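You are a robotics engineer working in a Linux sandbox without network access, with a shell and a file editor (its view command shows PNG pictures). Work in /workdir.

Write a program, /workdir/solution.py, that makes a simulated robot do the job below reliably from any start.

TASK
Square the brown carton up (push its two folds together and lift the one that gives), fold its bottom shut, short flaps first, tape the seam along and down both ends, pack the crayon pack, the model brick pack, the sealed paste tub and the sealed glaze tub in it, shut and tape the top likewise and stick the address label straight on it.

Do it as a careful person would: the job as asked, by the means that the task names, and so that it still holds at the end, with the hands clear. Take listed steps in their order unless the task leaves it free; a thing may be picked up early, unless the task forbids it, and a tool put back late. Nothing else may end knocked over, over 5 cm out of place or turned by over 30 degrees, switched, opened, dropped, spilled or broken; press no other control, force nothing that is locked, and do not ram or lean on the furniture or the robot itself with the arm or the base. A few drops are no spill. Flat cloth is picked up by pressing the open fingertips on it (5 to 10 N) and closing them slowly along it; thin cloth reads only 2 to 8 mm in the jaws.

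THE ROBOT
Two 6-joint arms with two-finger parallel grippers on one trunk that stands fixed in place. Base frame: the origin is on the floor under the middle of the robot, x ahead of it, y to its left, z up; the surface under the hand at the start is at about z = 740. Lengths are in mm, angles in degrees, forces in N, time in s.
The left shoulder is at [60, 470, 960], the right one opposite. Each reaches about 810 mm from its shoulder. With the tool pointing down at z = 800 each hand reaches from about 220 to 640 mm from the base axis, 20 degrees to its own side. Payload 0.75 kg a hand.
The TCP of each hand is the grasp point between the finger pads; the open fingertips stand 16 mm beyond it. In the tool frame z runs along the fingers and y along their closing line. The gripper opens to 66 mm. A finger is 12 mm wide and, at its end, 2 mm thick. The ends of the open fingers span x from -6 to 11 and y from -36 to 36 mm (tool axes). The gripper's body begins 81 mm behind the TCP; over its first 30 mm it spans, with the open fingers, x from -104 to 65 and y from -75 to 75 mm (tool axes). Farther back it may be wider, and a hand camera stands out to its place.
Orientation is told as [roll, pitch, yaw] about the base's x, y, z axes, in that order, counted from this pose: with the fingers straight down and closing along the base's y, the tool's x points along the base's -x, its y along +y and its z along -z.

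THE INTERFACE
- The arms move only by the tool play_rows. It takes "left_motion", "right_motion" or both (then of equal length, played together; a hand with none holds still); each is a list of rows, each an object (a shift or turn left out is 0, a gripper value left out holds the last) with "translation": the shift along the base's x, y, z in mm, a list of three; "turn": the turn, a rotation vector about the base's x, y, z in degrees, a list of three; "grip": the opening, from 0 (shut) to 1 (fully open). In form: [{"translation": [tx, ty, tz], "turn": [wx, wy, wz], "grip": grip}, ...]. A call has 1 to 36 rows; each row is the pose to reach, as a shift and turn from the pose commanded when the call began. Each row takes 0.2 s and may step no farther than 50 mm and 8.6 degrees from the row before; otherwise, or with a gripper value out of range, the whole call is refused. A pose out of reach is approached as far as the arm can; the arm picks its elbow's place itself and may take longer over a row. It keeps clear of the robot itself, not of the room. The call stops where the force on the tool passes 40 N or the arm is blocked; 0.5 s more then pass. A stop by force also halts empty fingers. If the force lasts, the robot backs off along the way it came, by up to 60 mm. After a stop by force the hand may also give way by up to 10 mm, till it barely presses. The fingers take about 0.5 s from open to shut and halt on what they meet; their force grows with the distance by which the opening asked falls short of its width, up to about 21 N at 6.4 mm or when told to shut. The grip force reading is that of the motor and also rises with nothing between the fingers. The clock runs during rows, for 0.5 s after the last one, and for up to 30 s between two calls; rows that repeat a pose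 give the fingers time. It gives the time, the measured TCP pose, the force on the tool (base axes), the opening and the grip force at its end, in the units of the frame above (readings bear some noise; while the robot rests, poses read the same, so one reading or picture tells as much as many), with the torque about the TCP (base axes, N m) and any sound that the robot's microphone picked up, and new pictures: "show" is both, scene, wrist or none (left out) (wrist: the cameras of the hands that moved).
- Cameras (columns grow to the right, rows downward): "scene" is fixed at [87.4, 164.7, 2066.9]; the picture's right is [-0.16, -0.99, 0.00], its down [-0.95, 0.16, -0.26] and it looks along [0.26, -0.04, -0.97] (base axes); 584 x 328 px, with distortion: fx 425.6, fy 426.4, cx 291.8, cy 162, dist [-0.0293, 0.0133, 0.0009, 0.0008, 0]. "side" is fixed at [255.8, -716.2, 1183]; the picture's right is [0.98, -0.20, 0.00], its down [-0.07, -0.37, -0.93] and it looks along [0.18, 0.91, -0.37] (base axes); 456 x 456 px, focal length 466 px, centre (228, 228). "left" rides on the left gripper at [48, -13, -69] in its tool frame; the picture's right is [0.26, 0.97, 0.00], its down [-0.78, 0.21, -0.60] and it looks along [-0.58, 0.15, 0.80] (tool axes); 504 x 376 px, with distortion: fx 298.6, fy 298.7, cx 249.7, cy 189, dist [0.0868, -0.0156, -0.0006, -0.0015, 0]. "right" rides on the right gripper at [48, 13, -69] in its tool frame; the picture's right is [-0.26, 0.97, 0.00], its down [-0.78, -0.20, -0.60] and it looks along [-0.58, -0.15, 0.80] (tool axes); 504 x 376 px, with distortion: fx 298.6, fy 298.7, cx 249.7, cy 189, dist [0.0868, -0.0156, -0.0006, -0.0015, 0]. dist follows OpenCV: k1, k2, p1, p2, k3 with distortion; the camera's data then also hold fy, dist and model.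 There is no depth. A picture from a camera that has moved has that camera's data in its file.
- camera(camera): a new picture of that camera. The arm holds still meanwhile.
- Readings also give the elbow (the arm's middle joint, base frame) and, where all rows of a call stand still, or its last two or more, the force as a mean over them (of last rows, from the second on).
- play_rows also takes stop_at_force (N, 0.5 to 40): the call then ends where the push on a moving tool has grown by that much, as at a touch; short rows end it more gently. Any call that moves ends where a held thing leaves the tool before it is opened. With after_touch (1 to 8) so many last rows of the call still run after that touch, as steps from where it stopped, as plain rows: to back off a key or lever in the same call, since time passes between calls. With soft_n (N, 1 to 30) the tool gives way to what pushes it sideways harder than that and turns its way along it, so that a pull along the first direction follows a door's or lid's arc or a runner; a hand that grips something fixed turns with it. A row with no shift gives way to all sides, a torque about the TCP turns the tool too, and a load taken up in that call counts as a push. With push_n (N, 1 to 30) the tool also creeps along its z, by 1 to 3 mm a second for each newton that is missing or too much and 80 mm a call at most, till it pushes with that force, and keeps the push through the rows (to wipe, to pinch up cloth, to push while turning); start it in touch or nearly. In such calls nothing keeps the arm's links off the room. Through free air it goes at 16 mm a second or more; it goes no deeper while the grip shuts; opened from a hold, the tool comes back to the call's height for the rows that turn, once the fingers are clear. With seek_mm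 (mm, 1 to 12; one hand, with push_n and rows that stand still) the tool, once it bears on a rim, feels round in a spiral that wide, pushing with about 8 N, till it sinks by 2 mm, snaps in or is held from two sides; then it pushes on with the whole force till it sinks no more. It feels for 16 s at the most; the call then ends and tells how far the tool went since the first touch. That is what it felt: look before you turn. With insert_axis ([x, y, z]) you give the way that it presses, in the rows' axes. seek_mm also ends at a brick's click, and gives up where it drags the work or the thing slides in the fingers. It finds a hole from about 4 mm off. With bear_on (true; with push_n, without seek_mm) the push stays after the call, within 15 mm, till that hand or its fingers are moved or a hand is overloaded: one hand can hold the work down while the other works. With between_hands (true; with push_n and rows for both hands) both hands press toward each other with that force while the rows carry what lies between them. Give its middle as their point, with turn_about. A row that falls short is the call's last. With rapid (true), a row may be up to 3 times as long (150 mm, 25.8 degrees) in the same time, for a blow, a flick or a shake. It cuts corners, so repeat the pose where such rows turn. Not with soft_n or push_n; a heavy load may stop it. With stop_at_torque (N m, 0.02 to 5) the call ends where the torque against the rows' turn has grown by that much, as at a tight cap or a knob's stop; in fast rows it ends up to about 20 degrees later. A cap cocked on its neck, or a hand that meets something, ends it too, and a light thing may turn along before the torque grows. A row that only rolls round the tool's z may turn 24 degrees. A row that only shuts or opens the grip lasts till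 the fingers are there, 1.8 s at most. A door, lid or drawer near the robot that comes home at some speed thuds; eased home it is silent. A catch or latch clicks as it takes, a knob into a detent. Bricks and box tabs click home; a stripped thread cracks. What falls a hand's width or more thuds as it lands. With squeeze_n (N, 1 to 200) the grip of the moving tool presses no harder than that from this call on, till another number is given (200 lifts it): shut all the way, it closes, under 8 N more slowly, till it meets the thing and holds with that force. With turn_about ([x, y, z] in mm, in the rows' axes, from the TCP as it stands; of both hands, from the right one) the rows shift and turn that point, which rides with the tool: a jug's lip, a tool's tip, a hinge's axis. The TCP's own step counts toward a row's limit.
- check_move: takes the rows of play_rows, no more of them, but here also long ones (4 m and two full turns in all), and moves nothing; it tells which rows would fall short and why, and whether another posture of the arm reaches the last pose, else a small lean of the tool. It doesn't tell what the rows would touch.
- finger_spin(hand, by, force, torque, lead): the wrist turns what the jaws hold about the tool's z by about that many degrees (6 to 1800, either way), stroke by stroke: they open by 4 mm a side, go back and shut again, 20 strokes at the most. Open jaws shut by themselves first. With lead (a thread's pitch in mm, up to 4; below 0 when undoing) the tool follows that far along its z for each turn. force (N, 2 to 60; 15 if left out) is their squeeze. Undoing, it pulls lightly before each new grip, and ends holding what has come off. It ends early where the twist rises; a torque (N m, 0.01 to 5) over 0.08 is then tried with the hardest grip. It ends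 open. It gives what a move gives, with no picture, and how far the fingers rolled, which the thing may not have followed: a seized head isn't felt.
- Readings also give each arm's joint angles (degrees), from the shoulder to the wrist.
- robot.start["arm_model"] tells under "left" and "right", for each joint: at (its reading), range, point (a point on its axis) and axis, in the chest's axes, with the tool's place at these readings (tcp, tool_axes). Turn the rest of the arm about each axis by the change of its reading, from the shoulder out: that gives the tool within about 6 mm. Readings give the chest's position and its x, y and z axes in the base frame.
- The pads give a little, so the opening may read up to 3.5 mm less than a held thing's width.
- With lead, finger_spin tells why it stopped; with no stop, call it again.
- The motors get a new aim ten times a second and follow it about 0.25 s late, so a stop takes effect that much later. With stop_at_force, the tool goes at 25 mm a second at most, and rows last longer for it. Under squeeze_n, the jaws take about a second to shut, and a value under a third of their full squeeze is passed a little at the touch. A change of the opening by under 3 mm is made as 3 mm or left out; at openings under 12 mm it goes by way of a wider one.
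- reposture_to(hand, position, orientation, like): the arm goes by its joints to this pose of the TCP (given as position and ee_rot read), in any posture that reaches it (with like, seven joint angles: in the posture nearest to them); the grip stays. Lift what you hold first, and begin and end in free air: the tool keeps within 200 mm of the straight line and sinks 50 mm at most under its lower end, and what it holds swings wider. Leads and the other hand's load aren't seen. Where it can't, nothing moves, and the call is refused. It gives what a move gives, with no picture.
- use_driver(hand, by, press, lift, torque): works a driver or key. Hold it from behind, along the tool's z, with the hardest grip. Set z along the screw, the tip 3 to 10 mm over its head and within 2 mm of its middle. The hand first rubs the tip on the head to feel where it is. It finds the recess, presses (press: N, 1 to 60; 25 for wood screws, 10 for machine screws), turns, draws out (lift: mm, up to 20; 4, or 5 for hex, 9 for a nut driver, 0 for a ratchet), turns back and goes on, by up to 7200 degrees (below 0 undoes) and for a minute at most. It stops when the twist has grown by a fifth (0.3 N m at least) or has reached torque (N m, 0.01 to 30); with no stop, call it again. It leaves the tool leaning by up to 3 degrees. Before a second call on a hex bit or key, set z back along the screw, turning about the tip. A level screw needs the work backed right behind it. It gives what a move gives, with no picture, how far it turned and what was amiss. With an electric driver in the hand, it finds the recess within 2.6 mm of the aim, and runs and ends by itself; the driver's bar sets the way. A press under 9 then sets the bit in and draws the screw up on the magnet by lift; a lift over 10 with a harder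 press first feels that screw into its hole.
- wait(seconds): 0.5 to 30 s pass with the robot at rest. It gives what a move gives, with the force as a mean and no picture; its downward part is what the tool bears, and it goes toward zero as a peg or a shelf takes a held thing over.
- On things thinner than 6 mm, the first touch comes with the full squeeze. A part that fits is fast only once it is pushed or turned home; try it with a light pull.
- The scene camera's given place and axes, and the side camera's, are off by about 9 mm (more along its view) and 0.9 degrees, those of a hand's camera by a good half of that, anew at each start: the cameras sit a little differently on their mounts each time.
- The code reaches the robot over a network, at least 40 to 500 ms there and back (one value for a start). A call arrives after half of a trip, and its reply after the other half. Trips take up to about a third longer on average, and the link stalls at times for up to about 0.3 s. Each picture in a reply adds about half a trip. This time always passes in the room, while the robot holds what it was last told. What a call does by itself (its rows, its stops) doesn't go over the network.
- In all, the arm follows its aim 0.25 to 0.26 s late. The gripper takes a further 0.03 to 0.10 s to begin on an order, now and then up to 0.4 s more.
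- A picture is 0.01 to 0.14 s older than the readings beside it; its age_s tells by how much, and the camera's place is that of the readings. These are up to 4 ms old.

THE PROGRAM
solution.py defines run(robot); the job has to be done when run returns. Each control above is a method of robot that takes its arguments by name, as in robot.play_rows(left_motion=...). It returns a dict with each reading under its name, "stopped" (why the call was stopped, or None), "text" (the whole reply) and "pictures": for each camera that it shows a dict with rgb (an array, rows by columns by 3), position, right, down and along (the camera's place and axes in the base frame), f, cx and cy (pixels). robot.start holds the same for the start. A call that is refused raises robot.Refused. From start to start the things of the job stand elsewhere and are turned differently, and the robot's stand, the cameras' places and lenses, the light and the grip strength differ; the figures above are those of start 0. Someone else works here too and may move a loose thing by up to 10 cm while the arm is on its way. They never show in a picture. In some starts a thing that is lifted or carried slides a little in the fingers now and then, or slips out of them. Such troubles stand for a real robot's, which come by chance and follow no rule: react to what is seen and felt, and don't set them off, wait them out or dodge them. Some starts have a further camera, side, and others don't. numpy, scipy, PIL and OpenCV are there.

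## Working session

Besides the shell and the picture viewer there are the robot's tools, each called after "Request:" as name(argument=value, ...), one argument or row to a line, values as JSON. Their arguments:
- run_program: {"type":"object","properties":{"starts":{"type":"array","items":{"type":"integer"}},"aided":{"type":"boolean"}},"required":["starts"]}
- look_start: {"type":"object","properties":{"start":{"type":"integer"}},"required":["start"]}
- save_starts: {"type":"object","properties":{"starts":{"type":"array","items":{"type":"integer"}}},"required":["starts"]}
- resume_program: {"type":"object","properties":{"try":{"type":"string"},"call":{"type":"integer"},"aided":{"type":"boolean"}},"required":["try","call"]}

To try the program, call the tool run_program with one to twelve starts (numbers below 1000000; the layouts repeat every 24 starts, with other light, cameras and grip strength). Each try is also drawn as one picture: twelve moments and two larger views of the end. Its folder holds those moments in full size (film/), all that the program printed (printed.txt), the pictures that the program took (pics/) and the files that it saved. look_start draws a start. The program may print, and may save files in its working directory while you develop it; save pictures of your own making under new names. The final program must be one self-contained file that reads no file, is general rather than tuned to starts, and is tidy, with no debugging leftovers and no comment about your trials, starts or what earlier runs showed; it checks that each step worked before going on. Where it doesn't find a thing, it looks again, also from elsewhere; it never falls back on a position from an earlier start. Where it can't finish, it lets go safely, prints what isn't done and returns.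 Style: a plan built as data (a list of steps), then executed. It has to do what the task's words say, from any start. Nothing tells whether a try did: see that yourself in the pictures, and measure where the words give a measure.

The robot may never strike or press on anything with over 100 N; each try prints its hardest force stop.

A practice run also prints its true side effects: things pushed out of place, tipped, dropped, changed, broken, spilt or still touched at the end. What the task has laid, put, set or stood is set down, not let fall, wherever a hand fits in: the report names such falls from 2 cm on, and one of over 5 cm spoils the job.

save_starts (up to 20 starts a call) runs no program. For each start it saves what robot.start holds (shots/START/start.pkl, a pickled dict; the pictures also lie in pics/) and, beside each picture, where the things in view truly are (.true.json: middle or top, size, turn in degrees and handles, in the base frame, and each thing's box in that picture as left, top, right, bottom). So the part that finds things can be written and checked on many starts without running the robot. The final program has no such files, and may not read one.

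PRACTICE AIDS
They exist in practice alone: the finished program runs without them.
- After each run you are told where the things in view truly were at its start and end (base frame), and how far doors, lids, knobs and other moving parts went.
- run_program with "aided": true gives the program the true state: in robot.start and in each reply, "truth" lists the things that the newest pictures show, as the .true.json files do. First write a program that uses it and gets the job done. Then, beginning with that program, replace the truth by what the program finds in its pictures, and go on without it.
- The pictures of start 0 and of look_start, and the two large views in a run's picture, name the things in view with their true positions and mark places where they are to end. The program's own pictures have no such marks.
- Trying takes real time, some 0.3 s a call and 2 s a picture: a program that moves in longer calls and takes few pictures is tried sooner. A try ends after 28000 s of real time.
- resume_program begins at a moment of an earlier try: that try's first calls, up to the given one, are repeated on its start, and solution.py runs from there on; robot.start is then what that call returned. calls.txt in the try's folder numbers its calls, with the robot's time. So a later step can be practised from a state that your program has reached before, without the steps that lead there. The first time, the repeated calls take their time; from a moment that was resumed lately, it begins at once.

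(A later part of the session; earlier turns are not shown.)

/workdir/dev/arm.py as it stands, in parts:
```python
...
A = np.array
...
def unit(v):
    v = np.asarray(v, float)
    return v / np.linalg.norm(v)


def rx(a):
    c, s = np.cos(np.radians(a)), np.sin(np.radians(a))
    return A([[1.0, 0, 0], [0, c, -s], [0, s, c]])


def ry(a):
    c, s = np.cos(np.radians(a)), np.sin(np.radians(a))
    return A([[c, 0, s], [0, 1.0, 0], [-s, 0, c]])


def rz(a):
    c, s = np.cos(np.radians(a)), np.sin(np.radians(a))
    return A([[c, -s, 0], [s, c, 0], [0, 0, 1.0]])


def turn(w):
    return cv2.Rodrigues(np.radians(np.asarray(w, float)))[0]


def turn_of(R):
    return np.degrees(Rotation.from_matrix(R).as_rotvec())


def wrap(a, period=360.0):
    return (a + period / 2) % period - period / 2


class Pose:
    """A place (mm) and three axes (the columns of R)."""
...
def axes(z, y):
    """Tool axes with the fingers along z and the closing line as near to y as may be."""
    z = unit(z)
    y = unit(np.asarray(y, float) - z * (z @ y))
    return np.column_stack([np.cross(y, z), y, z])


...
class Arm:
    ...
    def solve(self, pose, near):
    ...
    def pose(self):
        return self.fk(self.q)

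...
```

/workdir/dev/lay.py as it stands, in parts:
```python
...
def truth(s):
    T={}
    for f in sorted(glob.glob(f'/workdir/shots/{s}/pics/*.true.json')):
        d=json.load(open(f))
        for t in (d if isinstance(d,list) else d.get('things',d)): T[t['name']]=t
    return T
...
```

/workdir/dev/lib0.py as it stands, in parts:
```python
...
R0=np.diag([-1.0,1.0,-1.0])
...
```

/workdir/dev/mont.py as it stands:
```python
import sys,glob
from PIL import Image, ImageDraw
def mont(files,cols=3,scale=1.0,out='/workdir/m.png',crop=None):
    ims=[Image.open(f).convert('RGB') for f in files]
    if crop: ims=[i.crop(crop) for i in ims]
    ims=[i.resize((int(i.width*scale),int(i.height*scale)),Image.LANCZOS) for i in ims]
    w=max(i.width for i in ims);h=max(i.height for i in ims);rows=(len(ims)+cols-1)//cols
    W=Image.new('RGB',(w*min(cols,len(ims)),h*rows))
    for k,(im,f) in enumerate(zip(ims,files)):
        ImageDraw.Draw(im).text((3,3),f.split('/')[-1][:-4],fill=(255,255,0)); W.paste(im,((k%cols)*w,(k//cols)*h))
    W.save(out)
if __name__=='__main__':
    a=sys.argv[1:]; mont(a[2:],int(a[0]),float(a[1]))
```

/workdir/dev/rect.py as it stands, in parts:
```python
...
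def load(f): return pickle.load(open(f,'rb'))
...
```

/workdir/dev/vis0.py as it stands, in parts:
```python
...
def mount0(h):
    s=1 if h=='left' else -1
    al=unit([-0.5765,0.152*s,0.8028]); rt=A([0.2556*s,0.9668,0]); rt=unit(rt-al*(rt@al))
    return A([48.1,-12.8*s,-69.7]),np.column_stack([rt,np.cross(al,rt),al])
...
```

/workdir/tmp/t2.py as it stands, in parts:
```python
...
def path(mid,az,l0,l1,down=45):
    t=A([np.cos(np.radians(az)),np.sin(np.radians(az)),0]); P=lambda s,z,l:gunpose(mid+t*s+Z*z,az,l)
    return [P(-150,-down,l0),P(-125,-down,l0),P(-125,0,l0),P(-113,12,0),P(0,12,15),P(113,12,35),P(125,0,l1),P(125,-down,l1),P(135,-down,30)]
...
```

View /workdir/m.png

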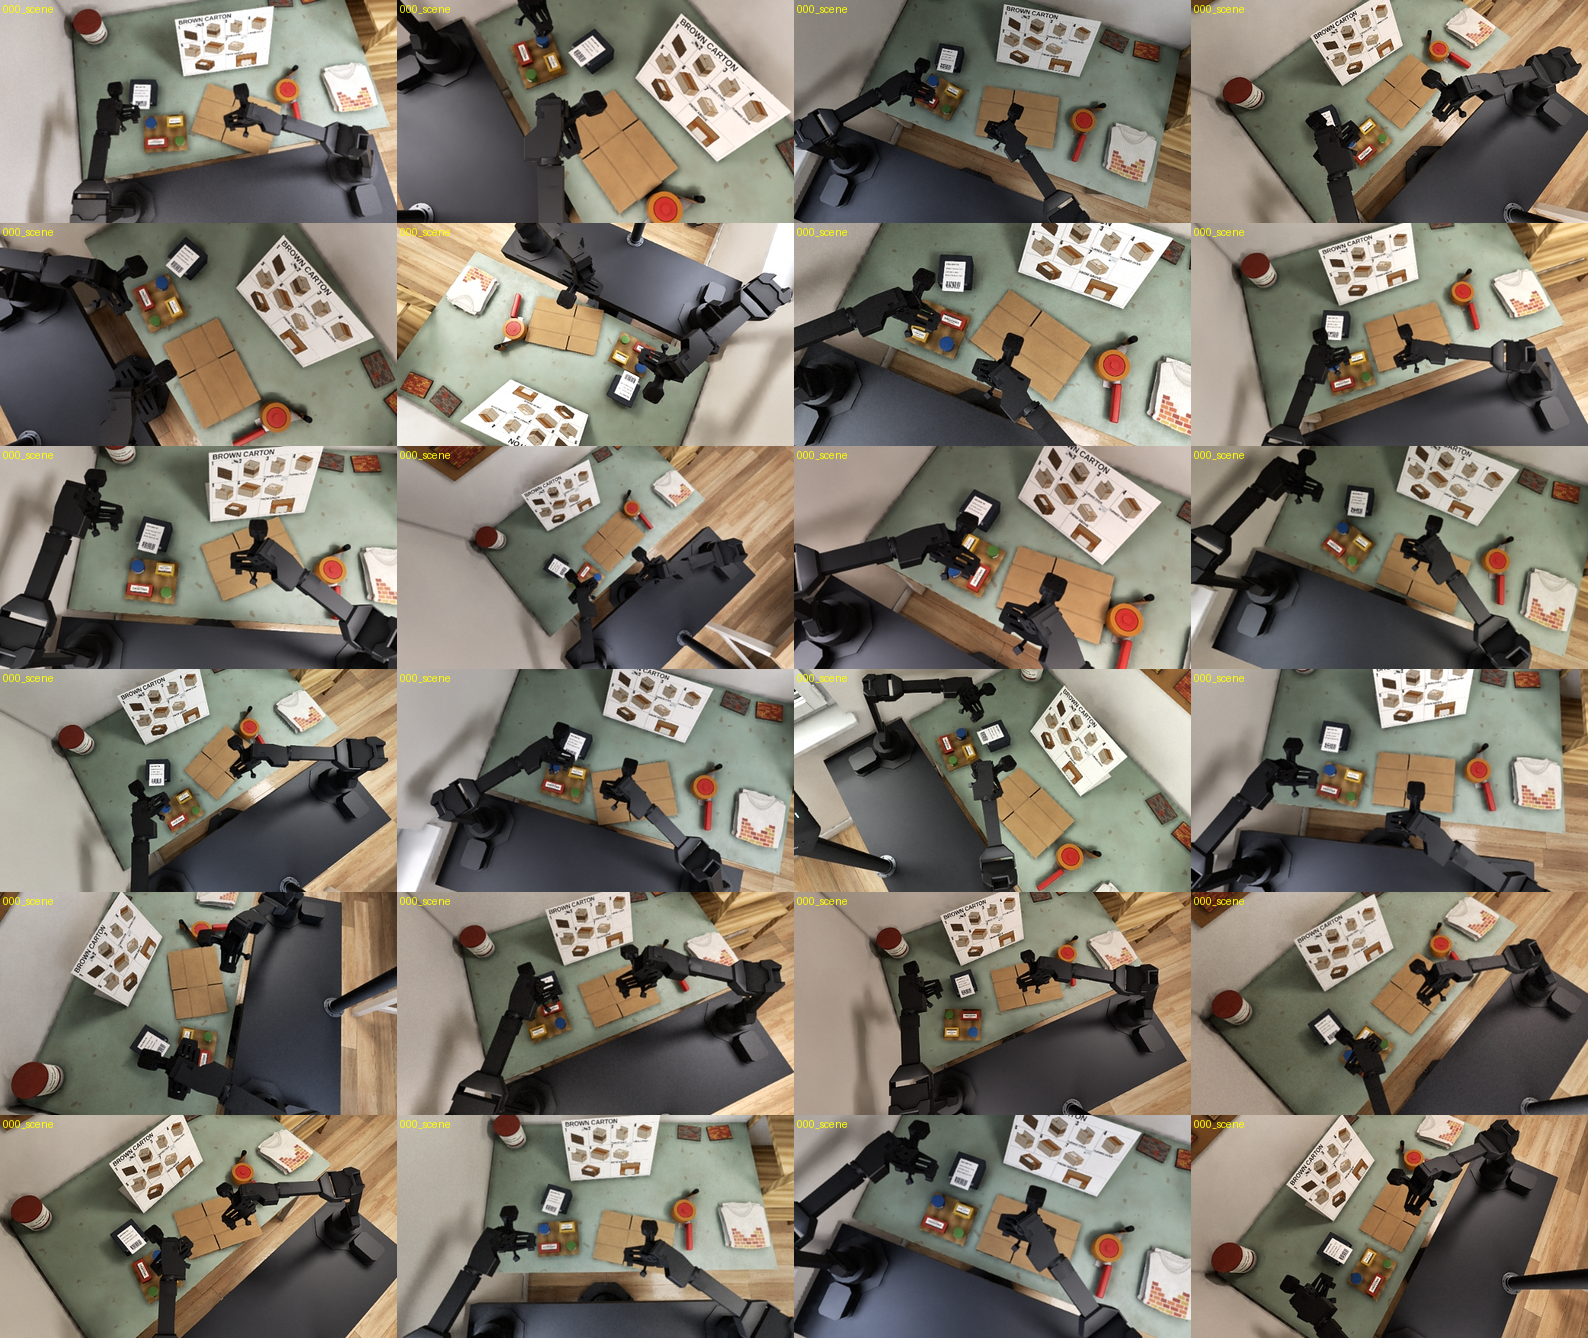

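```bash
mkdir -p /workdir/src; cd /workdir; python3 - <<'E'
import pickle,numpy as np,json
for s in (0,5,9):
    st=pickle.load(open(f'shots/{s}/start.pkl','rb'))
    for k,p in st['pictures'].items(): print(s,k,{a:(b if a!='rgb' else b.shape) for a,b in p.items() if a not in('position','right','down','along')})
print([k for k in st])
d=pickle.load(open('runs/007_start22/cal.pkl','rb')); print(d.keys(),[(x['kind'],x['h']) for x in d['data']][:40], d['data'][0].keys())
import glob; print(glob.glob('runs/*/v*.pkl').__len__())
import sys; sys.path.insert(0,'dev')
from lay import truth
for n,t in truth(22).items(): 
    if 'flap' not in n: print(t)
g,M=pickle.load(open('tmp/finger.pkl','rb')); print(g)
for h in('left','right'):
    m=np.array([M[k] for k in M if k[1]==h]); print(h,m.mean(0).round(2),m.std(0).round(2))
import vis0
for s in(0,5):
  st=pickle.load(open(f'shots/{s}/start.pkl','rb'))
  from arm import *
  for h in('left','right'):
    T=Pose(st[h+'_position'],Rotation.from_euler('xyz',st[h+'_ee_rot'],degrees=True).as_matrix()@DOWN); p=st['pictures'][h]
    m=T.inv()@Pose(p['position'],np.column_stack([p['right'],p['down'],p['along']])); p0,R0=vis0.mount0(h); print(s,h,(m.p-p0).round(2),turn_of(m.R@R0.T).round(2),M[s,h].round(2))
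E
```

```text
0 scene {'f': 425.6, 'cx': 291.8, 'cy': 162.0, 'fy': 426.4, 'dist': array([-0.0293,  0.0133,  0.0009,  0.0008,  0.    ]), 'model': 'radial', 'age_s': 0.038, 'rgb': (328, 584, 3)}
0 right {'f': 298.6, 'cx': 249.7, 'cy': 189.0, 'fy': 298.7, 'dist': array([ 0.0868, -0.0156, -0.0006, -0.0015,  0.    ]), 'model': 'radial', 'age_s': 0.032, 'rgb': (376, 504, 3)}
0 left {'f': 298.6, 'cx': 249.7, 'cy': 189.0, 'fy': 298.7, 'dist': array([ 0.0868, -0.0156, -0.0006, -0.0015,  0.    ]), 'model': 'radial', 'age_s': 0.021, 'rgb': (376, 504, 3)}
0 side {'f': 466.2, 'cx': 228.0, 'cy': 228.0, 'age_s': 0.019, 'rgb': (456, 456, 3)}
5 scene {'f': 284.2, 'cx': 291.8, 'cy': 162.0, 'fy': 284.7, 'dist': array([-0.0293,  0.0133,  0.0009,  0.0008,  0.    ]), 'model': 'radial', 'age_s': 0.095, 'rgb': (328, 584, 3)}
5 right {'f': 298.6, 'cx': 249.7, 'cy': 189.0, 'fy': 298.7, 'dist': array([ 0.0868, -0.0156, -0.0006, -0.0015,  0.    ]), 'model': 'radial', 'age_s': 0.117, 'rgb': (376, 504, 3)}
5 left {'f': 298.6, 'cx': 249.7, 'cy': 189.0, 'fy': 298.7, 'dist': array([ 0.0868, -0.0156, -0.0006, -0.0015,  0.    ]), 'model': 'radial', 'age_s': 0.098, 'rgb': (376, 504, 3)}
5 side {'f': 377.1, 'cx': 228.0, 'cy': 228.0, 'age_s': 0.11, 'rgb': (456, 456, 3)}
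9 scene {'f': 231.9, 'cx': 291.8, 'cy': 162.0, 'fy': 232.3, 'dist': array([-0.0293,  0.0133,  0.0009,  0.0008,  0.    ]), 'model': 'radial', 'age_s': 0.07, 'rgb': (328, 584, 3)}
9 right {'f': 298.6, 'cx': 249.7, 'cy': 189.0, 'fy': 298.7, 'dist': array([ 0.0868, -0.0156, -0.0006, -0.0015,  0.    ]), 'model': 'radial', 'age_s': 0.036, 'rgb': (376, 504, 3)}
9 left {'f': 298.6, 'cx': 249.7, 'cy': 189.0, 'fy': 298.7, 'dist': array([ 0.0868, -0.0156, -0.0006, -0.0015,  0.    ]), 'model': 'radial', 'age_s': 0.02, 'rgb': (376, 504, 3)}
9 side {'f': 626.4, 'cx': 228.0, 'cy': 228.0, 'age_s': 0.101, 'rgb': (456, 456, 3)}
['stopped', 'text', 'time', 'left_position', 'left_ee_rot', 'left_contact_force', 'left_ft_torque', 'left_finger_gap', 'left_grip_force', 'left_joint angles', 'left_elbow', 'right_position', 'right_ee_rot', 'right_contact_force', 'right_ft_torque', 'right_finger_gap', 'right_grip_force', 'right_joint angles', 'right_elbow', 'chest position', 'chest axes', 'pictures', 'arm_model']
dict_keys(['truth', 'scene', 'data']) [('finger', 'right'), ('finger', 'right'), ('finger', 'right'), ('view', 'right'), ('view', 'right'), ('view', 'right'), ('view', 'right'), ('view', 'right'), ('view', 'right'), ('view', 'right'), ('view', 'right'), ('view', 'right'), ('view', 'right'), ('view', 'right'), ('view', 'right'), ('view', 'right'), ('view', 'right'), ('view', 'right'), ('view', 'right'), ('view', 'right'), ('view', 'right'), ('view', 'right'), ('view', 'right'), ('view', 'right'), ('view', 'right'), ('view', 'right'), ('view', 'right'), ('view', 'right'), ('view', 'right'), ('finger', 'left'), ('finger', 'left'), ('finger', 'left'), ('view', 'left'), ('view', 'left'), ('view', 'left'), ('view', 'left'), ('view', 'left'), ('view', 'left'), ('view', 'left'), ('view', 'left')]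 dict_keys(['h', 'kind', 'pic', 'r'])
97
{'name': 'crayon pack', 'centre': [305.0, 290.0, 758.0], 'size': [100.0, 46.0, 20.0], 'yaw': -90.0, 'tilt': 0, 'foot_top_z': [748.0, 768.0], 'box': [214, 206, 248, 231]}
{'name': 'brown carton inside', 'top': [350.0, -10.0, 818.0], 'size': [208.0, 138.0], 'yaw': -90.0}
{'name': 'model brick pack', 'centre': [395.0, 200.0, 765.0], 'size': [72.0, 46.0, 34.0], 'yaw': -90.0, 'tilt': 0, 'foot_top_z': [748.0, 782.0], 'box': [241, 218, 276, 250]}
{'name': 'sealed paste tub', 'centre': [395.0, 310.0, 768.0], 'size': [52.0, 52.0, 40.0], 'yaw': -90.0, 'tilt': 0, 'foot_top_z': [748.0, 788.0], 'box': [262, 203, 288, 228]}
{'name': 'sealed glaze tub', 'centre': [305.0, 182.0, 767.0], 'size': [42.0, 42.0, 38.0], 'yaw': -90.0, 'tilt': 0, 'foot_top_z': [748.0, 786.0], 'box': [200, 217, 222, 243]}
{'name': 'address label', 'centre': [529.0, 245.0, 815.0], 'size': [76.0, 114.0, 0.0], 'yaw': -90.0, 'tilt': 0, 'foot_top_z': [814.0, 816.0], 'box': [301, 200, 369, 217]}
{'name': 'label feeder', 'centre': [555.0, 245.0, 777.0], 'size': [120.0, 118.0, 75.0], 'yaw': -90.0, 'tilt': 0, 'foot_top_z': [740.0, 815.0], 'box': [312, 200, 386, 263]}
{'name': 'brown carton left wall', 'centre': [395.0, 25.0, 748.0], 'moves': 'turns', 'axis': [-1.0, 0.0, 0.0], 'pivot': [395.0, -50.0, 749.0], 'now': 2.0, 'shut_open': [90.0, 0.0], 'box': [180, 258, 266, 298]}
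{'name': 'order parts board', 'centre': [350.0, 250.0, 744.0], 'size': [200.0, 170.0, 8.0], 'yaw': -90.0, 'tilt': 0, 'foot_top_z': [740.0, 748.0], 'box': [185, 216, 298, 257]}
{'name': 'brown carton back wall', 'centre': [395.0, -160.0, 751.0], 'moves': 'turns', 'axis': [-1.0, 0.0, 0.0], 'pivot': [395.0, -270.0, 749.0], 'now': 178.0, 'shut_open': [90.0, 0.0], 'box': [96, 289, 241, 384]}
[ -4.38234435   5.37673292   0.31357612   2.82800495 -16.66373344
  12.98279915   3.53235601  17.46765743]
left [-3.63 -0.29  0.43  0.05 -0.1  -0.07] [3.88 3.31 5.4  0.18 0.17 0.27]
right [-3.12 -0.39  0.27 -0.06 -0.07  0.1 ] [5.04 3.53 4.49 0.17 0.22 0.18]
0 left [-0.13  0.02  0.34] [ 0.07 -0.07 -0.  ] [ 3.98  4.2  -5.67 -0.16 -0.07 -0.25]
0 right [-0.84  0.19  0.02] [ 0.08 -0.04  0.02] [-2.96 -2.75  0.24  0.02  0.01  0.04]
5 left [-0.55  0.1   0.57] [-0.13 -0.03  0.08] [-3.25  2.66  9.31  0.13  0.12 -0.06]
5 right [0.13 0.38 0.03] [-0.14  0.    0.07] [-12.39   1.59   2.92  -0.44  -0.59   0.58]
```

```bash
cd /workdir; cat > tmp/col.py <<'E'
import sys,pickle; sys.path.insert(0,'/workdir/dev')
from arm import *; from lay import truth
np.set_printoptions(suppress=True,linewidth=200,precision=2)
out={}
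for s in range(24):
    st=pickle.load(open(f'shots/{s}/start.pkl','rb'))
    for k,p in st['pictures'].items():
        im=cv2.GaussianBlur(p['rgb'].astype(np.float32),(0,0),1)+8; a=np.log(im[...,0]/im[...,1]); b=np.log(im[...,1]/im[...,2]); v=im.max(2)
        h=cv2.cvtColor(cv2.GaussianBlur(p['rgb'],(0,0),1),cv2.COLOR_RGB2HSV_FULL).astype(float); H=h[...,0]*360/256; S=h[...,1]/255
        for n,m in(('table',(a<-.04)&(a>-.3)&(b>-.05)&(b<.35)&(v>70)),('card',(a>.15)&(a<.5)&(b>.2)&(b<.6)&(v>70)),('blue',(b<-.25)&(a<-.2)&(v>60)),('green',(a<-.3)&(b>.4)&(v>50)),('red',(a>.7)&(b<.35)&(v>70)),('orange',(a>.3)&(b>.7)&(v>90)),('yellow',(a<.3)&(a>0)&(b>.8)&(v>90))):
            if m.sum()>60: out.setdefault((k[:2] if k in('scene','side') else 'hand',n),[]).append([np.median(a[m]),np.median(b[m]),np.median(v[m]),np.median((H[m]+30)%360-30),np.median(S[m])])
for k,v in sorted(out.items()):
    if k[0]!='si': v=A(v); print(k,len(v),v.min(0),np.median(v,0),v.max(0))
E
python3 tmp/col.py; python3 dev/mont.py 4 0.75 shots/{0,2,3,5,8,11,13,21}/pics/*left.png shots/{0,5,11,13}/pics/*right.png
```

```text
('hand', 'blue') 22 [ -0.7   -0.59  66.25 215.16   0.68] [ -0.62  -0.54 115.48 216.56   0.74] [ -0.52  -0.48 154.41 217.97   0.78]
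('hand', 'card') 47 [ 0.16  0.3  84.23 26.72  0.39] [  0.26   0.4  153.91  32.34   0.51] [  0.33   0.57 202.15  35.16   0.65]
('hand', 'green') 15 [-0.43  0.64 79.93 90.    0.51] [ -0.37   0.76 103.06  94.22   0.58] [ -0.32   0.8  131.65 104.06   0.6 ]
('hand', 'orange') 39 [ 0.31  0.74 98.18 22.5   0.76] [  0.42   0.93 134.93  32.34   0.8 ] [  0.63   1.25 175.46  37.97   0.86]
('hand', 'red') 40 [ 0.76  0.08 77.11  1.41  0.68] [  1.09   0.23 142.39   4.22   0.78] [  1.44   0.32 227.28   9.84   0.87]
('hand', 'table') 47 [-0.15  0.06 90.58 75.94  0.08] [ -0.07   0.12 139.97 102.66   0.13] [ -0.04   0.19 190.01 151.88   0.19]
('hand', 'yellow') 24 [  0.17   0.91 125.51  39.38   0.69] [  0.24   0.98 183.53  42.19   0.74] [  0.28   1.08 233.58  46.41   0.79]
('sc', 'blue') 21 [ -0.61  -0.59  86.68 215.16   0.61] [ -0.53  -0.5  115.29 216.56   0.69] [ -0.42  -0.44 155.   219.38   0.74]
('sc', 'card') 24 [  0.19   0.27 134.94  28.12   0.41] [  0.23   0.34 177.05  30.94   0.46] [  0.29   0.4  215.65  33.75   0.52]
('sc', 'green') 14 [-0.4   0.62 74.26 91.41  0.49] [ -0.36   0.71 112.75  95.62   0.55] [ -0.31   0.81 134.49 102.66   0.6 ]
('sc', 'orange') 23 [  0.34   0.75 106.86  26.72   0.72] [  0.49   0.79 180.67  28.12   0.76] [  0.56   0.89 215.56  35.16   0.78]
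('sc', 'red') 24 [ 0.8   0.05 82.64  1.41  0.65] [  0.97   0.2  141.97   4.92   0.77] [  1.24   0.31 217.22   8.44   0.79]
('sc', 'table') 24 [ -0.1    0.07 118.19  74.53   0.09] [ -0.06   0.13 134.02  89.3    0.13] [ -0.04   0.18 171.32 127.97   0.18]
('sc', 'yellow') 7 [  0.26   0.83 122.36  39.38   0.71] [  0.26   0.85 154.79  39.38   0.71] [  0.27   0.88 186.04  39.38   0.73]
```

View /workdir/m.png

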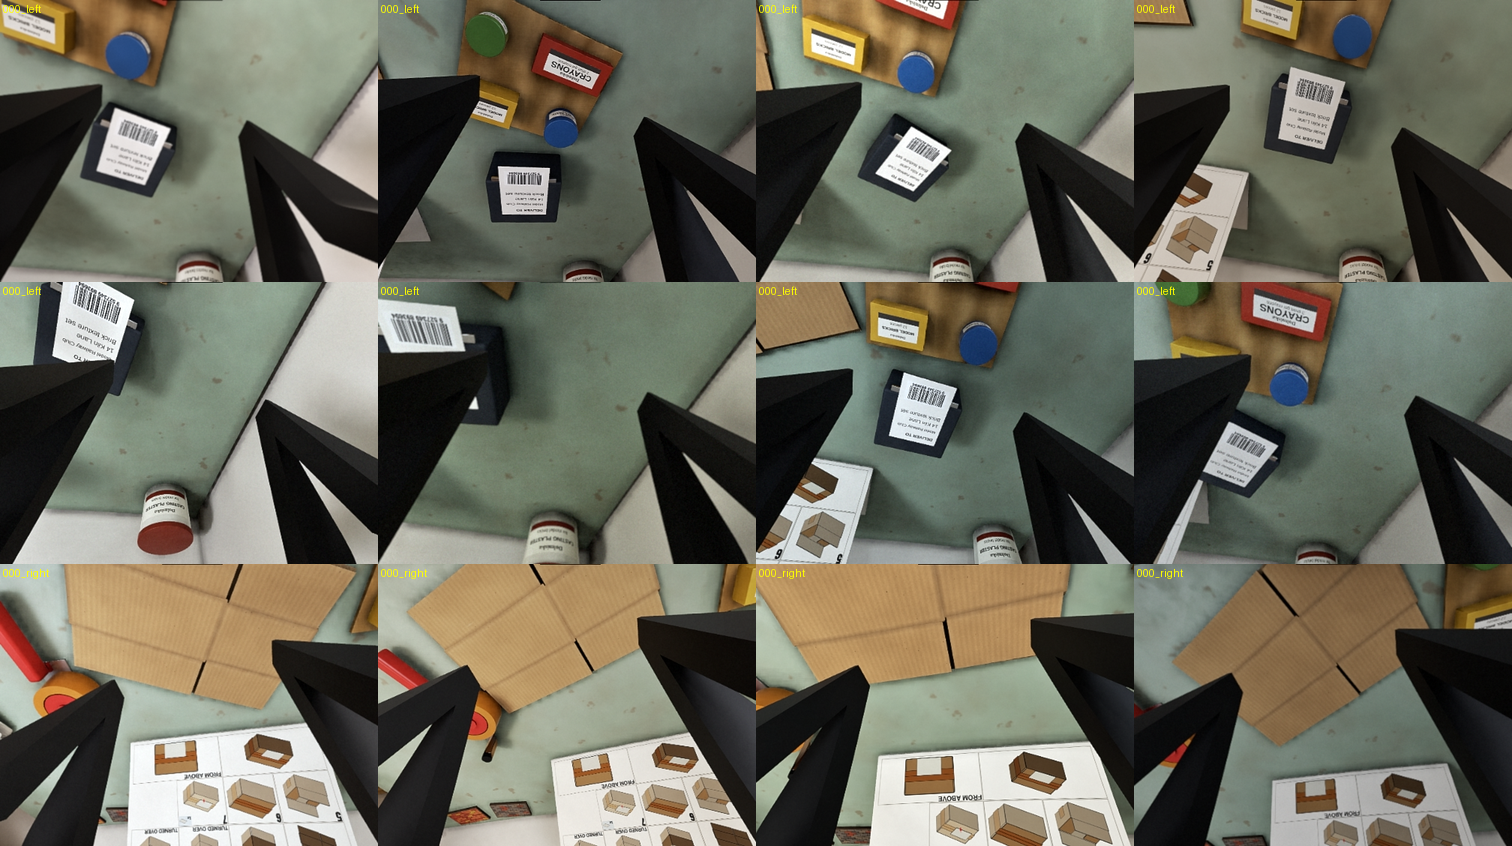

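```bash
cd /workdir; cp dev/arm.py src/arm.py; cat > src/carton.py <<'E'
from arm import *

# ---------------------------------------------------------------- the carton

BOARD, FLAP = 3.3, 76.0
LENGTH, WIDTH, HEIGHT = 226.6, 156.6, 104.6
WALLS = {'left': (False, 1), 'right': (False, -1), 'back': (True, 1), 'front': (True, -1)}
LONG, SHORT = ('front', 'back'), ('left', 'right')
ENDS = {'top': 1, 'bottom': -1}
CORNERS = A([(x, y, z) for x in (-.5, .5) for y in (-.5, .5) for z in (-.5, .5)])
RIMS = A([(i, i | bit) for i in range(8) for bit in (1, 2, 4) if not i & bit])


class Block:
    def __init__(self, pose, size):
        self.pose, self.size = pose, A(size, float)

    @property
    def corners(self):
        return self.pose(CORNERS * self.size)

    @property
    def lines(self):
        return self.corners[RIMS]


class Carton:
    """Its frame lies in its middle: x along the long walls toward the left one, z toward the top."""

    def __init__(self, pose, opening=90.0, flaps=None):
        self.pose, self.opening = pose, opening
        self.flaps = dict(flaps or {(w, e): 0.0 for w in WALLS for e in ENDS})

    def at(self, pose):
        return Carton(pose, self.opening, self.flaps)

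    def wall(self, name):
        """The middle of its inner face; x along it, y outward, z toward the top."""
        long, side = WALLS[name]
        across = rz(180 - self.opening)[:, 0]
        if long:
            return self.pose @ Pose(side * 75 * across, rz(90 - 90 * side))
        return self.pose @ Pose(side * 110 * X, rz(90 - self.opening - 90 * side))

    def flap(self, name, end, angle=None):
        """The middle of its crease; x along the crease, y outward, z toward its free edge."""
        angle = self.flaps[name, end] if angle is None else angle
        height = 50.6 if name in LONG else 46.7
        return self.wall(name) @ Pose(R=ry(90 - 90 * ENDS[end])) @ Pose([0, BOARD / 2, height], rx(angle))

    def leaf(self, name, end, angle=None):
        return Block(self.flap(name, end, angle) @ Pose([0, 0, FLAP / 2]), [213.2 if name in LONG else 143.2, BOARD, FLAP])

    def blocks(self):
        found = {}
        for name in WALLS:
            found[name] = Block(self.wall(name) @ Pose([0, BOARD / 2, 0]), [220, BOARD, 101.2] if name in LONG else [150, BOARD, 93.4])
            for end in ENDS:
                found[name, end] = self.leaf(name, end)
        return found
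E
cat > src/sight.py <<'E'
from carton import *

# ---------------------------------------------------------------- pictures, and shapes fitted to their edges

TINTS = {'card': ((15, 42), (.27, 1), (30, 255)), 'orange': ((18, 39), (.7, 1), (60, 255)), 'red': ((-15, 14), (.55, 1), (45, 255)),
         'yellow': ((38, 56), (.6, 1), (70, 255)), 'blue': ((200, 232), (.55, 1), (45, 255)), 'green': ((80, 130), (.42, 1), (35, 255)),
         'white': ((-30, 330), (0, .2), (150, 255)), 'black': ((-30, 330), (0, 1), (0, 62))}
SLOPES = 12


class View:
    """A picture freed of its lens's distortion; pose holds the camera's right, down and along."""

    def __init__(self, picture, pose):
        self.pose = pose
        self.f, self.centre = A([picture['f'], picture.get('fy', picture['f'])]), A([picture['cx'], picture['cy']])
        K = A([[self.f[0], 0, self.centre[0]], [0, self.f[1], self.centre[1]], [0, 0, 1]])
        self.size = A(picture['rgb'].shape[1::-1])
        maps = cv2.initUndistortRectifyMap(K, A(picture.get('dist', np.zeros(5)), float), None, K, tuple(self.size), cv2.CV_32FC1)
        self.rgb = cv2.remap(np.ascontiguousarray(picture['rgb']), *maps, cv2.INTER_CUBIC, borderMode=cv2.BORDER_REPLICATE)
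        self.hsv = cv2.cvtColor(cv2.GaussianBlur(self.rgb.astype(np.float32), (0, 0), .8), cv2.COLOR_RGB2HSV)
        self.hidden = np.zeros(self.rgb.shape[:2], np.uint8)
        self.known_edges = {}

    def project(self, points):
        seen = (points - self.pose.p) @ self.pose.R
        return seen[..., :2] / np.maximum(seen[..., 2:], 5) * self.f + self.centre

    def depth(self, points):
        return (points - self.pose.p) @ self.pose.R[:, 2]

    def on_level(self, pixels, z):
        rays = np.insert((pixels - self.centre) / self.f, 2, 1, axis=-1) @ self.pose.R.T
        return self.pose.p + rays * ((z - self.pose.p[2]) / np.minimum(rays[..., 2:], -1e-3))

    def sample(self, image, pixels):
        at = np.clip(np.rint(pixels), 0, self.size - 1).astype(int)
        return image[at[..., 1], at[..., 0]]

    def shows(self, points):
        pixels = self.project(points)
        inside = ((pixels > 3) & (pixels < self.size - 4)).all(-1)
        return inside & (self.depth(points) > 20) & (self.sample(self.hidden, pixels) == 0)

    def hide_hull(self, points):
        hull = cv2.convexHull(np.clip(self.project(points), -4000, 4000).astype(np.int32))
        cv2.fillConvexPoly(self.hidden, hull, 1)
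        cv2.polylines(self.hidden, [hull], True, 1, 7)

    def hide_balls(self, middles, radii):
        for (u, v), depth, radius in zip(self.project(middles), self.depth(middles), radii):
            if depth > radius + 20:
                cv2.circle(self.hidden, (int(u), int(v)), int(radius * self.f[0] / depth + 3), 1, -1)

    def tinted(self, tint):
        shades = (self.hsv[..., 0] + 30) % 360 - 30, self.hsv[..., 1], self.hsv[..., 2]
        return np.all([(low <= s) & (s <= high + 1e-3) for s, (low, high) in zip(shades, TINTS[tint])], 0)

    def edges(self, tints):
        if tints not in self.known_edges:
            self.known_edges[tints] = Edges(self, np.any([self.tinted(t) for t in tints], 0))
        return self.known_edges[tints]


class Edges:
    """The edge points that border on a tint, with a table of the nearest one for each pixel and slope."""

    def __init__(self, view, tinted):
        self.view = view
        r, g, b = cv2.split(np.log(view.rgb.astype(np.float32) + 40))
        layers = cv2.merge([cv2.GaussianBlur(v, (0, 0), s) for v, s in (((r + g + b) / 3, .9), ((r - g) * 1.3, 1.3), ((g - b) * .7, 1.3))])
        gx, gy = (cv2.Scharr(layers, -1, *d) / 32 for d in ((1, 0), (0, 1)))
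        xx, yy, xy = (gx * gx).sum(2), (gy * gy).sum(2), (gx * gy).sum(2)
        power = np.sqrt((xx + yy + np.hypot(xx - yy, 2 * xy)) / 2)
        slope = np.arctan2(2 * cv2.GaussianBlur(xy, (0, 0), 1), cv2.GaussianBlur(xx - yy, (0, 0), 1)) / 2
        u, v = np.meshgrid(*(np.arange(n, dtype=np.float32) for n in view.size))
        back, ahead = (cv2.remap(power, u + k * np.cos(slope), v + k * np.sin(slope), cv2.INTER_LINEAR) for k in (-1, 1))
        floor = np.maximum(max(.009, 3.2 * np.median(power)), .22 * cv2.dilate(power, np.ones((7, 7))))
        near_tint = cv2.dilate(tinted.astype(np.uint8), np.ones((7, 7))) > 0
        keep = (power > back) & (power >= ahead) & (power > floor) & near_tint & (view.hidden == 0)
        _, chains, sizes, _ = cv2.connectedComponentsWithStats(keep.astype(np.uint8))
        keep &= sizes[chains, 4] >= 7
        keep[0, 0] = True
        shift = np.clip(.5 * (back - ahead)[keep] / np.minimum((back + ahead - 2 * power)[keep], -1e-6), -.7, .7)
        self.points = np.column_stack([u[keep] + shift * np.cos(slope[keep]), v[keep] + shift * np.sin(slope[keep])])
        self.points[0] = -1000
        self.nearest = np.zeros((SLOPES, *keep.shape), np.int32)
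        for k in range(SLOPES):
            chosen = np.abs(wrap(np.degrees(slope[keep]) - k * 180 / SLOPES, 180)) < 19
            chosen[0] = True
            free = np.ones(keep.shape, np.uint8)
            free[keep] = ~chosen
            labels = cv2.distanceTransformWithLabels(free, cv2.DIST_L2, 5, labelType=cv2.DIST_LABEL_PIXEL)[1]
            self.nearest[k] = np.flatnonzero(chosen)[labels - 1]

    def misses(self, pixels, normals):
        """For points of a line: how far the nearest like edge lies across it, and how far in all."""
        k = np.rint(np.arctan2(normals[..., 1], normals[..., 0]) / np.pi * SLOPES).astype(int) % SLOPES
        at = np.clip(np.rint(pixels), 0, self.view.size - 1).astype(int)
        off = self.points[self.nearest[k, at[..., 1], at[..., 0]]] - pixels
        across = (off * normals).sum(-1)
        along = np.abs(off[..., 0] * normals[..., 1] - off[..., 1] * normals[..., 0])
        return across, np.hypot(across, np.maximum(along - 1.5, 0))


def unscreened(eye, points, blocks):
    """Which points no block hides from the eye."""
    if not blocks:
        return np.ones(len(points), bool)
    middles, turns = A([b.pose.p for b in blocks]), A([b.pose.R for b in blocks])
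    halves = A([b.size / 2 - .25 for b in blocks])[:, None]
    start, way = (eye - middles[:, None]) @ turns, (points - eye) @ turns + 1e-9
    first, second = (-halves - start) / way, (halves - start) / way
    enter, leave = np.minimum(first, second).max(2), np.maximum(first, second).min(2)
    return ~((enter < leave) & (enter < 1) & (leave > 0)).any(0)


def dots_on(view, lines, blocks, spacing=4):
    """Dots along those parts of the lines that show: line numbers, shares of the line, and normals in the picture."""
    ends = view.project(lines)
    run = ends[:, 1] - ends[:, 0]
    length = np.linalg.norm(run, axis=1)
    counts = np.where((view.depth(lines) > 20).all(1) & (length > 1), np.minimum(length / spacing + .7, 150), 0).astype(int)
    number = np.repeat(np.arange(len(lines)), counts)
    share = (np.arange(len(number)) - np.repeat(np.cumsum(counts) - counts, counts) + .5) / counts[number]
    points = spots(lines, number, share)
    keep = view.shows(points)
    keep[keep] = unscreened(view.pose.p, points[keep], blocks)
    number = number[keep]
    return number, share[keep], run[number, ::-1] * [1, -1] / length[number, None]


def spots(lines, number, share):
    return lines[..., number, 0, :] * (1 - share[:, None]) + lines[..., number, 1, :] * share[:, None]


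def closeness(distance, blur):
    return np.exp(-.5 * np.minimum(distance / blur, 8) ** 2)


def support(sights, lines, blocks, blur=1.5):
    """How many dots of the lines lie on edges, and how many show at all."""
    found = shown = 0
    for edges in sights:
        number, share, normals = dots_on(edges.view, lines, blocks)
        found += closeness(edges.misses(edges.view.project(spots(lines, number, share)), normals)[1], blur).sum()
        shown += len(number)
    return found, shown


class Fit:
    """Finds the x at which the lines of shape(x) lie on the pictures' edges; x is expected within spread of 0."""

    def __init__(self, sights, shape, spread, search=True, start=None):
        self.sights, self.shape, self.spread = sights, shape, A(spread, float)
        self.x = np.zeros(len(spread)) if start is None else A(start, float)
        self.sureness = np.zeros((len(spread),) * 2)
        if search:
            self.search(self.spread)
            self.search(self.spread / 4)
        for blurs in ((3, 2, 1.5, 1), (1.5, 1, 1, .8)):
            self.linearise(3)
            self.x = self.x + self.descend(np.zeros((1, len(self.x))), blurs)[0]
        self.found, self.shown = support(sights, *shape(self.x))
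        self.share = self.found / max(self.shown, 1)

    def linearise(self, spacing):
        lines, blocks = self.shape(self.x)
        rates = A([self.shape(self.x + step * .05)[0] - lines for step in np.eye(len(self.x))]) / .05
        self.parts = []
        for edges in self.sights:
            number, share, normals = dots_on(edges.view, lines, blocks, spacing)
            points, rate = spots(lines, number, share), spots(rates, number, share)
            pull = ((edges.view.project(points + rate * .05) - edges.view.project(points)) * normals).sum(-1) / .05
            self.parts.append((edges, points, rate, normals, pull))
        self.pull = np.hstack([part[-1] for part in self.parts])

    def misses(self, steps):
        pairs = [edges.misses(edges.view.project(points + np.tensordot(steps, rate, 1)), normals) for edges, points, rate, normals, _ in self.parts]
        return [np.hstack(column) for column in zip(*pairs)]

    def worth(self, steps, blur):
        return closeness(self.misses(steps)[1], blur).sum(1) - .5 * (((self.x + steps) / self.spread) ** 2).sum(1)

    def descend(self, steps, blurs):
        for blur in blurs:
            across, distance = self.misses(steps)
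            weighed = (1 + (distance / blur / 1.6) ** 2)[:, None] ** -2 * self.pull / blur ** 2
            self.sureness = weighed[0] @ self.pull.T
            slope = (weighed @ across[..., None])[..., 0] - (self.x + steps) / self.spread ** 2
            steps = steps + np.linalg.solve(weighed @ self.pull.T + np.diag(self.spread ** -2), slope[..., None])[..., 0]
        return steps

    def search(self, spread):
        self.linearise(8)
        if not self.pull.size:
            return
        blur = np.clip(np.sqrt(((self.pull * spread[:, None]) ** 2).sum(0).mean()) / 3, 2.5, 9)
        steps = np.random.default_rng(1).normal(size=(1500, len(spread))) * spread * np.linspace(0, 1.5, 1500)[:, None] ** .4
        worth = np.concatenate([self.worth(part, blur) for part in np.split(steps, 5)])
        steps = self.descend(steps[np.r_[0, np.argsort(-worth)[:40]]], np.geomspace(blur, 1.2, 9))
        self.x = self.x + steps[self.worth(steps, 1.5).argmax()]


def nudged(pose, x):
    """The pose shifted along x and y, turned about the vertical, raised, and tipped about x and y."""
    x = np.r_[x, np.zeros(6 - len(x))]
    return Pose(pose.p + x[[0, 1, 3]], turn([x[4], x[5], 0]) @ rz(x[2]) @ pose.R)


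def outline(blocks):
    blocks = list(blocks)
    return np.vstack([block.lines for block in blocks]), blocks


def ring(pose, radius, count=36):
    points = pose([radius * rz(a)[:, 0] for a in np.linspace(0, 360, count + 1)])
    return np.stack([points[:-1], points[1:]], 1)


FINGER_CUTS = ((16, -2.1, 7.7, .3, 2.8), (-20, -14.4, 15.3, 3.5, 17.5), (-60, -24, 24, 3, 33))


def finger_corners(gap, side, cuts=FINGER_CUTS):
    return A([(x, side * (gap / 2 + y), z) for z, *ends in cuts for x in ends[:2] for y in ends[2:]])


def find_mount(picture, mount, gap):
    """Where the camera sits on its hand, from the outlines of the open fingers."""
    view = View(picture, mount)
    sights = [view.edges(('black',))]
    for spread in (5, 1.5):
        lines = []
        for side in (-1, 1):
            corners = finger_corners(gap, side, FINGER_CUTS[:2])
            hull = cv2.convexHull(view.project(corners).astype(np.float32), returnPoints=False)[:, 0]
            lines += [corners[[a, b]] for a, b in zip(hull, np.roll(hull, 1)) if min(a, b) < 4]
        fit = Fit(sights, lambda x: (A(lines) - x, []), [spread] * 3)
        view.pose = view.pose + fit.x
    return view.pose, fit
E
cat > dev/viz.py <<'E'
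import sys; sys.path.insert(0,'/workdir/src')
from sight import *
import pickle,glob,time
np.set_printoptions(suppress=True,linewidth=200,precision=1)
def draw(edges,lines,blocks=(),text='',flip=False,k=1,pts=True):
    v=edges.view; im=v.rgb[:,:,::-1].copy(); im[v.hidden>0]=im[v.hidden>0]//2+[60,0,0]
    im=cv2.resize(im,None,fx=k,fy=k,interpolation=cv2.INTER_CUBIC); S=lambda p:np.rint((p+.5)*k-.5).astype(int)
    if pts:
        p=S(edges.points[1:]).clip(0,A(im.shape[1::-1])-1); im[p[:,1],p[:,0]]=(255,255,255)
    n,s,nm=dots_on(v,lines,list(blocks)); px=v.project(spots(lines,n,s)); d=edges.misses(px,nm)[1]
    for p,e in zip(S(px),d): cv2.circle(im,(int(p[0]),int(p[1])),1,(0,255,0) if e<1.5 else (255,0,255),-1)
    if flip: im=np.ascontiguousarray(im[::-1,::-1])
    cv2.putText(im,text,(4,14),0,.5,(0,255,255),1); return im
def sheet(tiles,cols,scale=1,name='/workdir/m.png'):
    h=max(t.shape[0] for t in tiles); w=max(t.shape[1] for t in tiles); W=np.zeros((h*-(-len(tiles)//cols),w*cols,3),np.uint8)
    for i,t in enumerate(tiles): W[i//cols*h:i//cols*h+t.shape[0],i%cols*w:i%cols*w+t.shape[1]]=t
    cv2.imwrite(name,cv2.resize(W,None,fx=scale,fy=scale,interpolation=cv2.INTER_AREA))
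def mount0(h):
    s=1 if h=='left' else -1
    al=unit([-0.5765,0.152*s,0.8028]); return Pose([48.1,-12.8*s,-69.7],axes(al,np.cross(al,[0.2556*s,0.9668,0])))
HAND_LENS=dict(f=298.6,fy=298.7,cx=249.7,cy=189.0,dist=[0.0868,-0.0156,-0.0006,-0.0015,0])
E
cat > tmp/t1.py <<'E'
import sys; sys.path.insert(0,'/workdir/dev')
from viz import *
g,M=pickle.load(open('tmp/finger.pkl','rb')); D=[]; t0=time.time()
for s in range(24):
    st=pickle.load(open(f'shots/{s}/start.pkl','rb'))
    for h in('left','right'):
        m,f=find_mount(st['pictures'][h],mount0(h),st[h+'_finger_gap']); d=m.p-mount0(h).p-M[s,h][:3]-[2.3,0,0]; D.append(np.r_[d,f.share])
        if np.abs(d).max()>1.5 or f.share<.6: print(s,h,d,f.share)
print(np.mean(D,0).round(2)*10,np.std(D,0).round(2)*10,time.time()-t0)
E
python3 tmp/t1.py
```

```text
[-1.4 -0.   0.3  9.2] [2.4 2.5 3.4 0.7] 5.036741018295288
```

```bash
cd /workdir; cat >> dev/viz.py <<'E'
def true_carton(now,prev=None):
    obs=[]; c=Carton(Pose(),90,prev.flaps if prev else None); c.opening=prev.opening if prev else 90
    for n,t in now.items():
        w=n.split()[2:]
        if not n.startswith('brown carton') or 'now' not in t: continue
        if w[1]=='wall': c.opening=180-t['now'] if w[0]=='back' else t['now']; obs.append((w[0],None,t))
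        else: c.flaps[w[0],w[1]]=t['now']; obs.append((w[0],w[1],t))
    if len(obs)<2: return None
    def pts():
        return A([p for w,e,t in obs for F in [c.flap(w,e) if e else c.wall(w)] for p in ([F([0,0,38]),F.p] if e else [F([0,1.65,0])])])
    P=pts(); Q=A([p for w,e,t in obs for p in ([t['centre'],t['pivot']] if e else [t['centre']])],float)
    if len(P)<3: return None
    R=Rotation.align_vectors(Q-Q.mean(0),P-P.mean(0))[0].as_matrix(); c.pose=Pose(Q.mean(0)-R@P.mean(0),R); c.rms=np.abs(pts()-Q).max(); c.seen={(w,e) for w,e,t in obs}; return c
E
cat > tmp/t2.py <<'E'
import sys; sys.path.insert(0,'/workdir/dev')
from viz import *
class U(pickle.Unpickler):
    def find_class(s,m,n): return Pose if n=='Pose' else super().find_class(m,n)
out=[]
for f in sorted(glob.glob('runs/*/v*.pkl')):
    d=U(open(f,'rb')).load(); c=true_carton(d['now'])
    if c and len(c.seen)>=7: out.append(f); print(f[5:],len(c.seen),end='; ')
E
python3 tmp/t2.py
```

```text
008_start22/v03_in_left.pkl 8; 008_start22/v04_in_right.pkl 8; 011_start22/v07_lift_left.pkl 8; 011_start22/v08_lift_right.pkl 8; 012_start22/v03_press_left.pkl 8; 012_start22/v09_rel_left.pkl 8; 014_start22/v10_g9_right.pkl 8; 014_start22/v11_g10_right.pkl 8; 017_start22/v02_air_left.pkl 8; 017_start22/v05_press_left.pkl 9; 017_start22/v10_end_left.pkl 9; 017_start22/v12_up_left.pkl 8; 017_start22/v14_up2_left.pkl 8; 019_start22/v04_down_left.pkl 8; 019_start22/v05_down_right.pkl 8; 019_start22/v07_pin_left.pkl 8; 019_start22/v09_in_right.pkl 8; 019_start22/v13_top_left.pkl 8; 019_start22/v14_top_right.pkl 8; 020_start22/v04_down_left.pkl 8; 020_start22/v05_down_right.pkl 8; 020_start22/v07_pin_left.pkl 8; 020_start22/v09_in_right.pkl 8; 033_start22/v10_held_right.pkl 9; 035_start22/v10_x_right.pkl 9; 039_start22/v06_gun_right.pkl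 9; 040_start22/v03_gun_right.pkl 9; 041_start22/v09_edge_left.pkl 9; 041_start22/v12_top_left.pkl 9; 043_start22/v12_gun_right.pkl 9; 044_start22/v13_top_left.pkl 8; 045_start22/v05_mid_left.pkl 8; 045_start22/v08_free_left.pkl 9; 046_start22/v03_d50_left.pkl 7; 046_start22/v06_l45_left.pkl 7; 046_start22/v09_l35_left.pkl 7; 046_start22/v12_l28_left.pkl 7; 046_start22/v15_off_left.pkl 7; 047_start22/v03_d50_left.pkl 8; 047_start22/v05_l57_left.pkl 7; 047_start22/v07_l54_left.pkl 7; 047_start22/v09_l51_left.pkl 7; 047_start22/v11_l48_left.pkl 7; 047_start22/v13_l45_left.pkl 7; 047_start22/v15_l42_left.pkl 7; 047_start22/v17_l39_left.pkl 7; 047_start22/v19_off_left.pkl 7; 049_start22/v17_wall_left.pkl 8; 050_start22/v09_d75_left.pkl 7; 050_start22/v11_l62_left.pkl 7; 050_start22/v13_l56_left.pkl 7; 056_start22/v16_ayon_left.pkl 9; 056_start22/v19_rick_left.pkl 10; 056_start22/v22_paste_left.pkl 11; 056_start22/v25_glaze_left.pkl 9; 059_start22/v32_wall_left.pkl 8; 060_start22/v34_wall_left.pkl 11; 061_start22/v03_top_left.pkl 9; 062_start22/v06_wall_left.pkl 9; 063_start22/v01_top_right.pkl 8; 063_start22/v02_front_right.pkl 8; 063_start22/v03_back_right.pkl 9; 063_start22/v04_label_left.pkl 8; 063_start22/v05_label_left.pkl 8; 064_start22/v03_l-28_left.pkl 8; 064_start22/v04_l-46_left.pkl 8; 066_start22/v02_z-12_left.pkl 8; 066_start22/v03_end_left.pkl 8; 066_start22/v04_up_left.pkl 8; 067_start22/v04_wall_left.pkl 9; 068_start22/v01_before_left.pkl 8; 068_start22/v02_pinched_left.pkl 8; 068_start22/v07_p3_left.pkl 8; 068_start22/v09_p4_left.pkl 8; 069_start22/v05_near_right.pkl 8; 069_start22/v07_press_right.pkl 8; 069_start22/v09_out1_right.pkl 8; 069_start22/v11_out2_right.pkl 8; 069_start22/v13_end_right.pkl 8; 
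```

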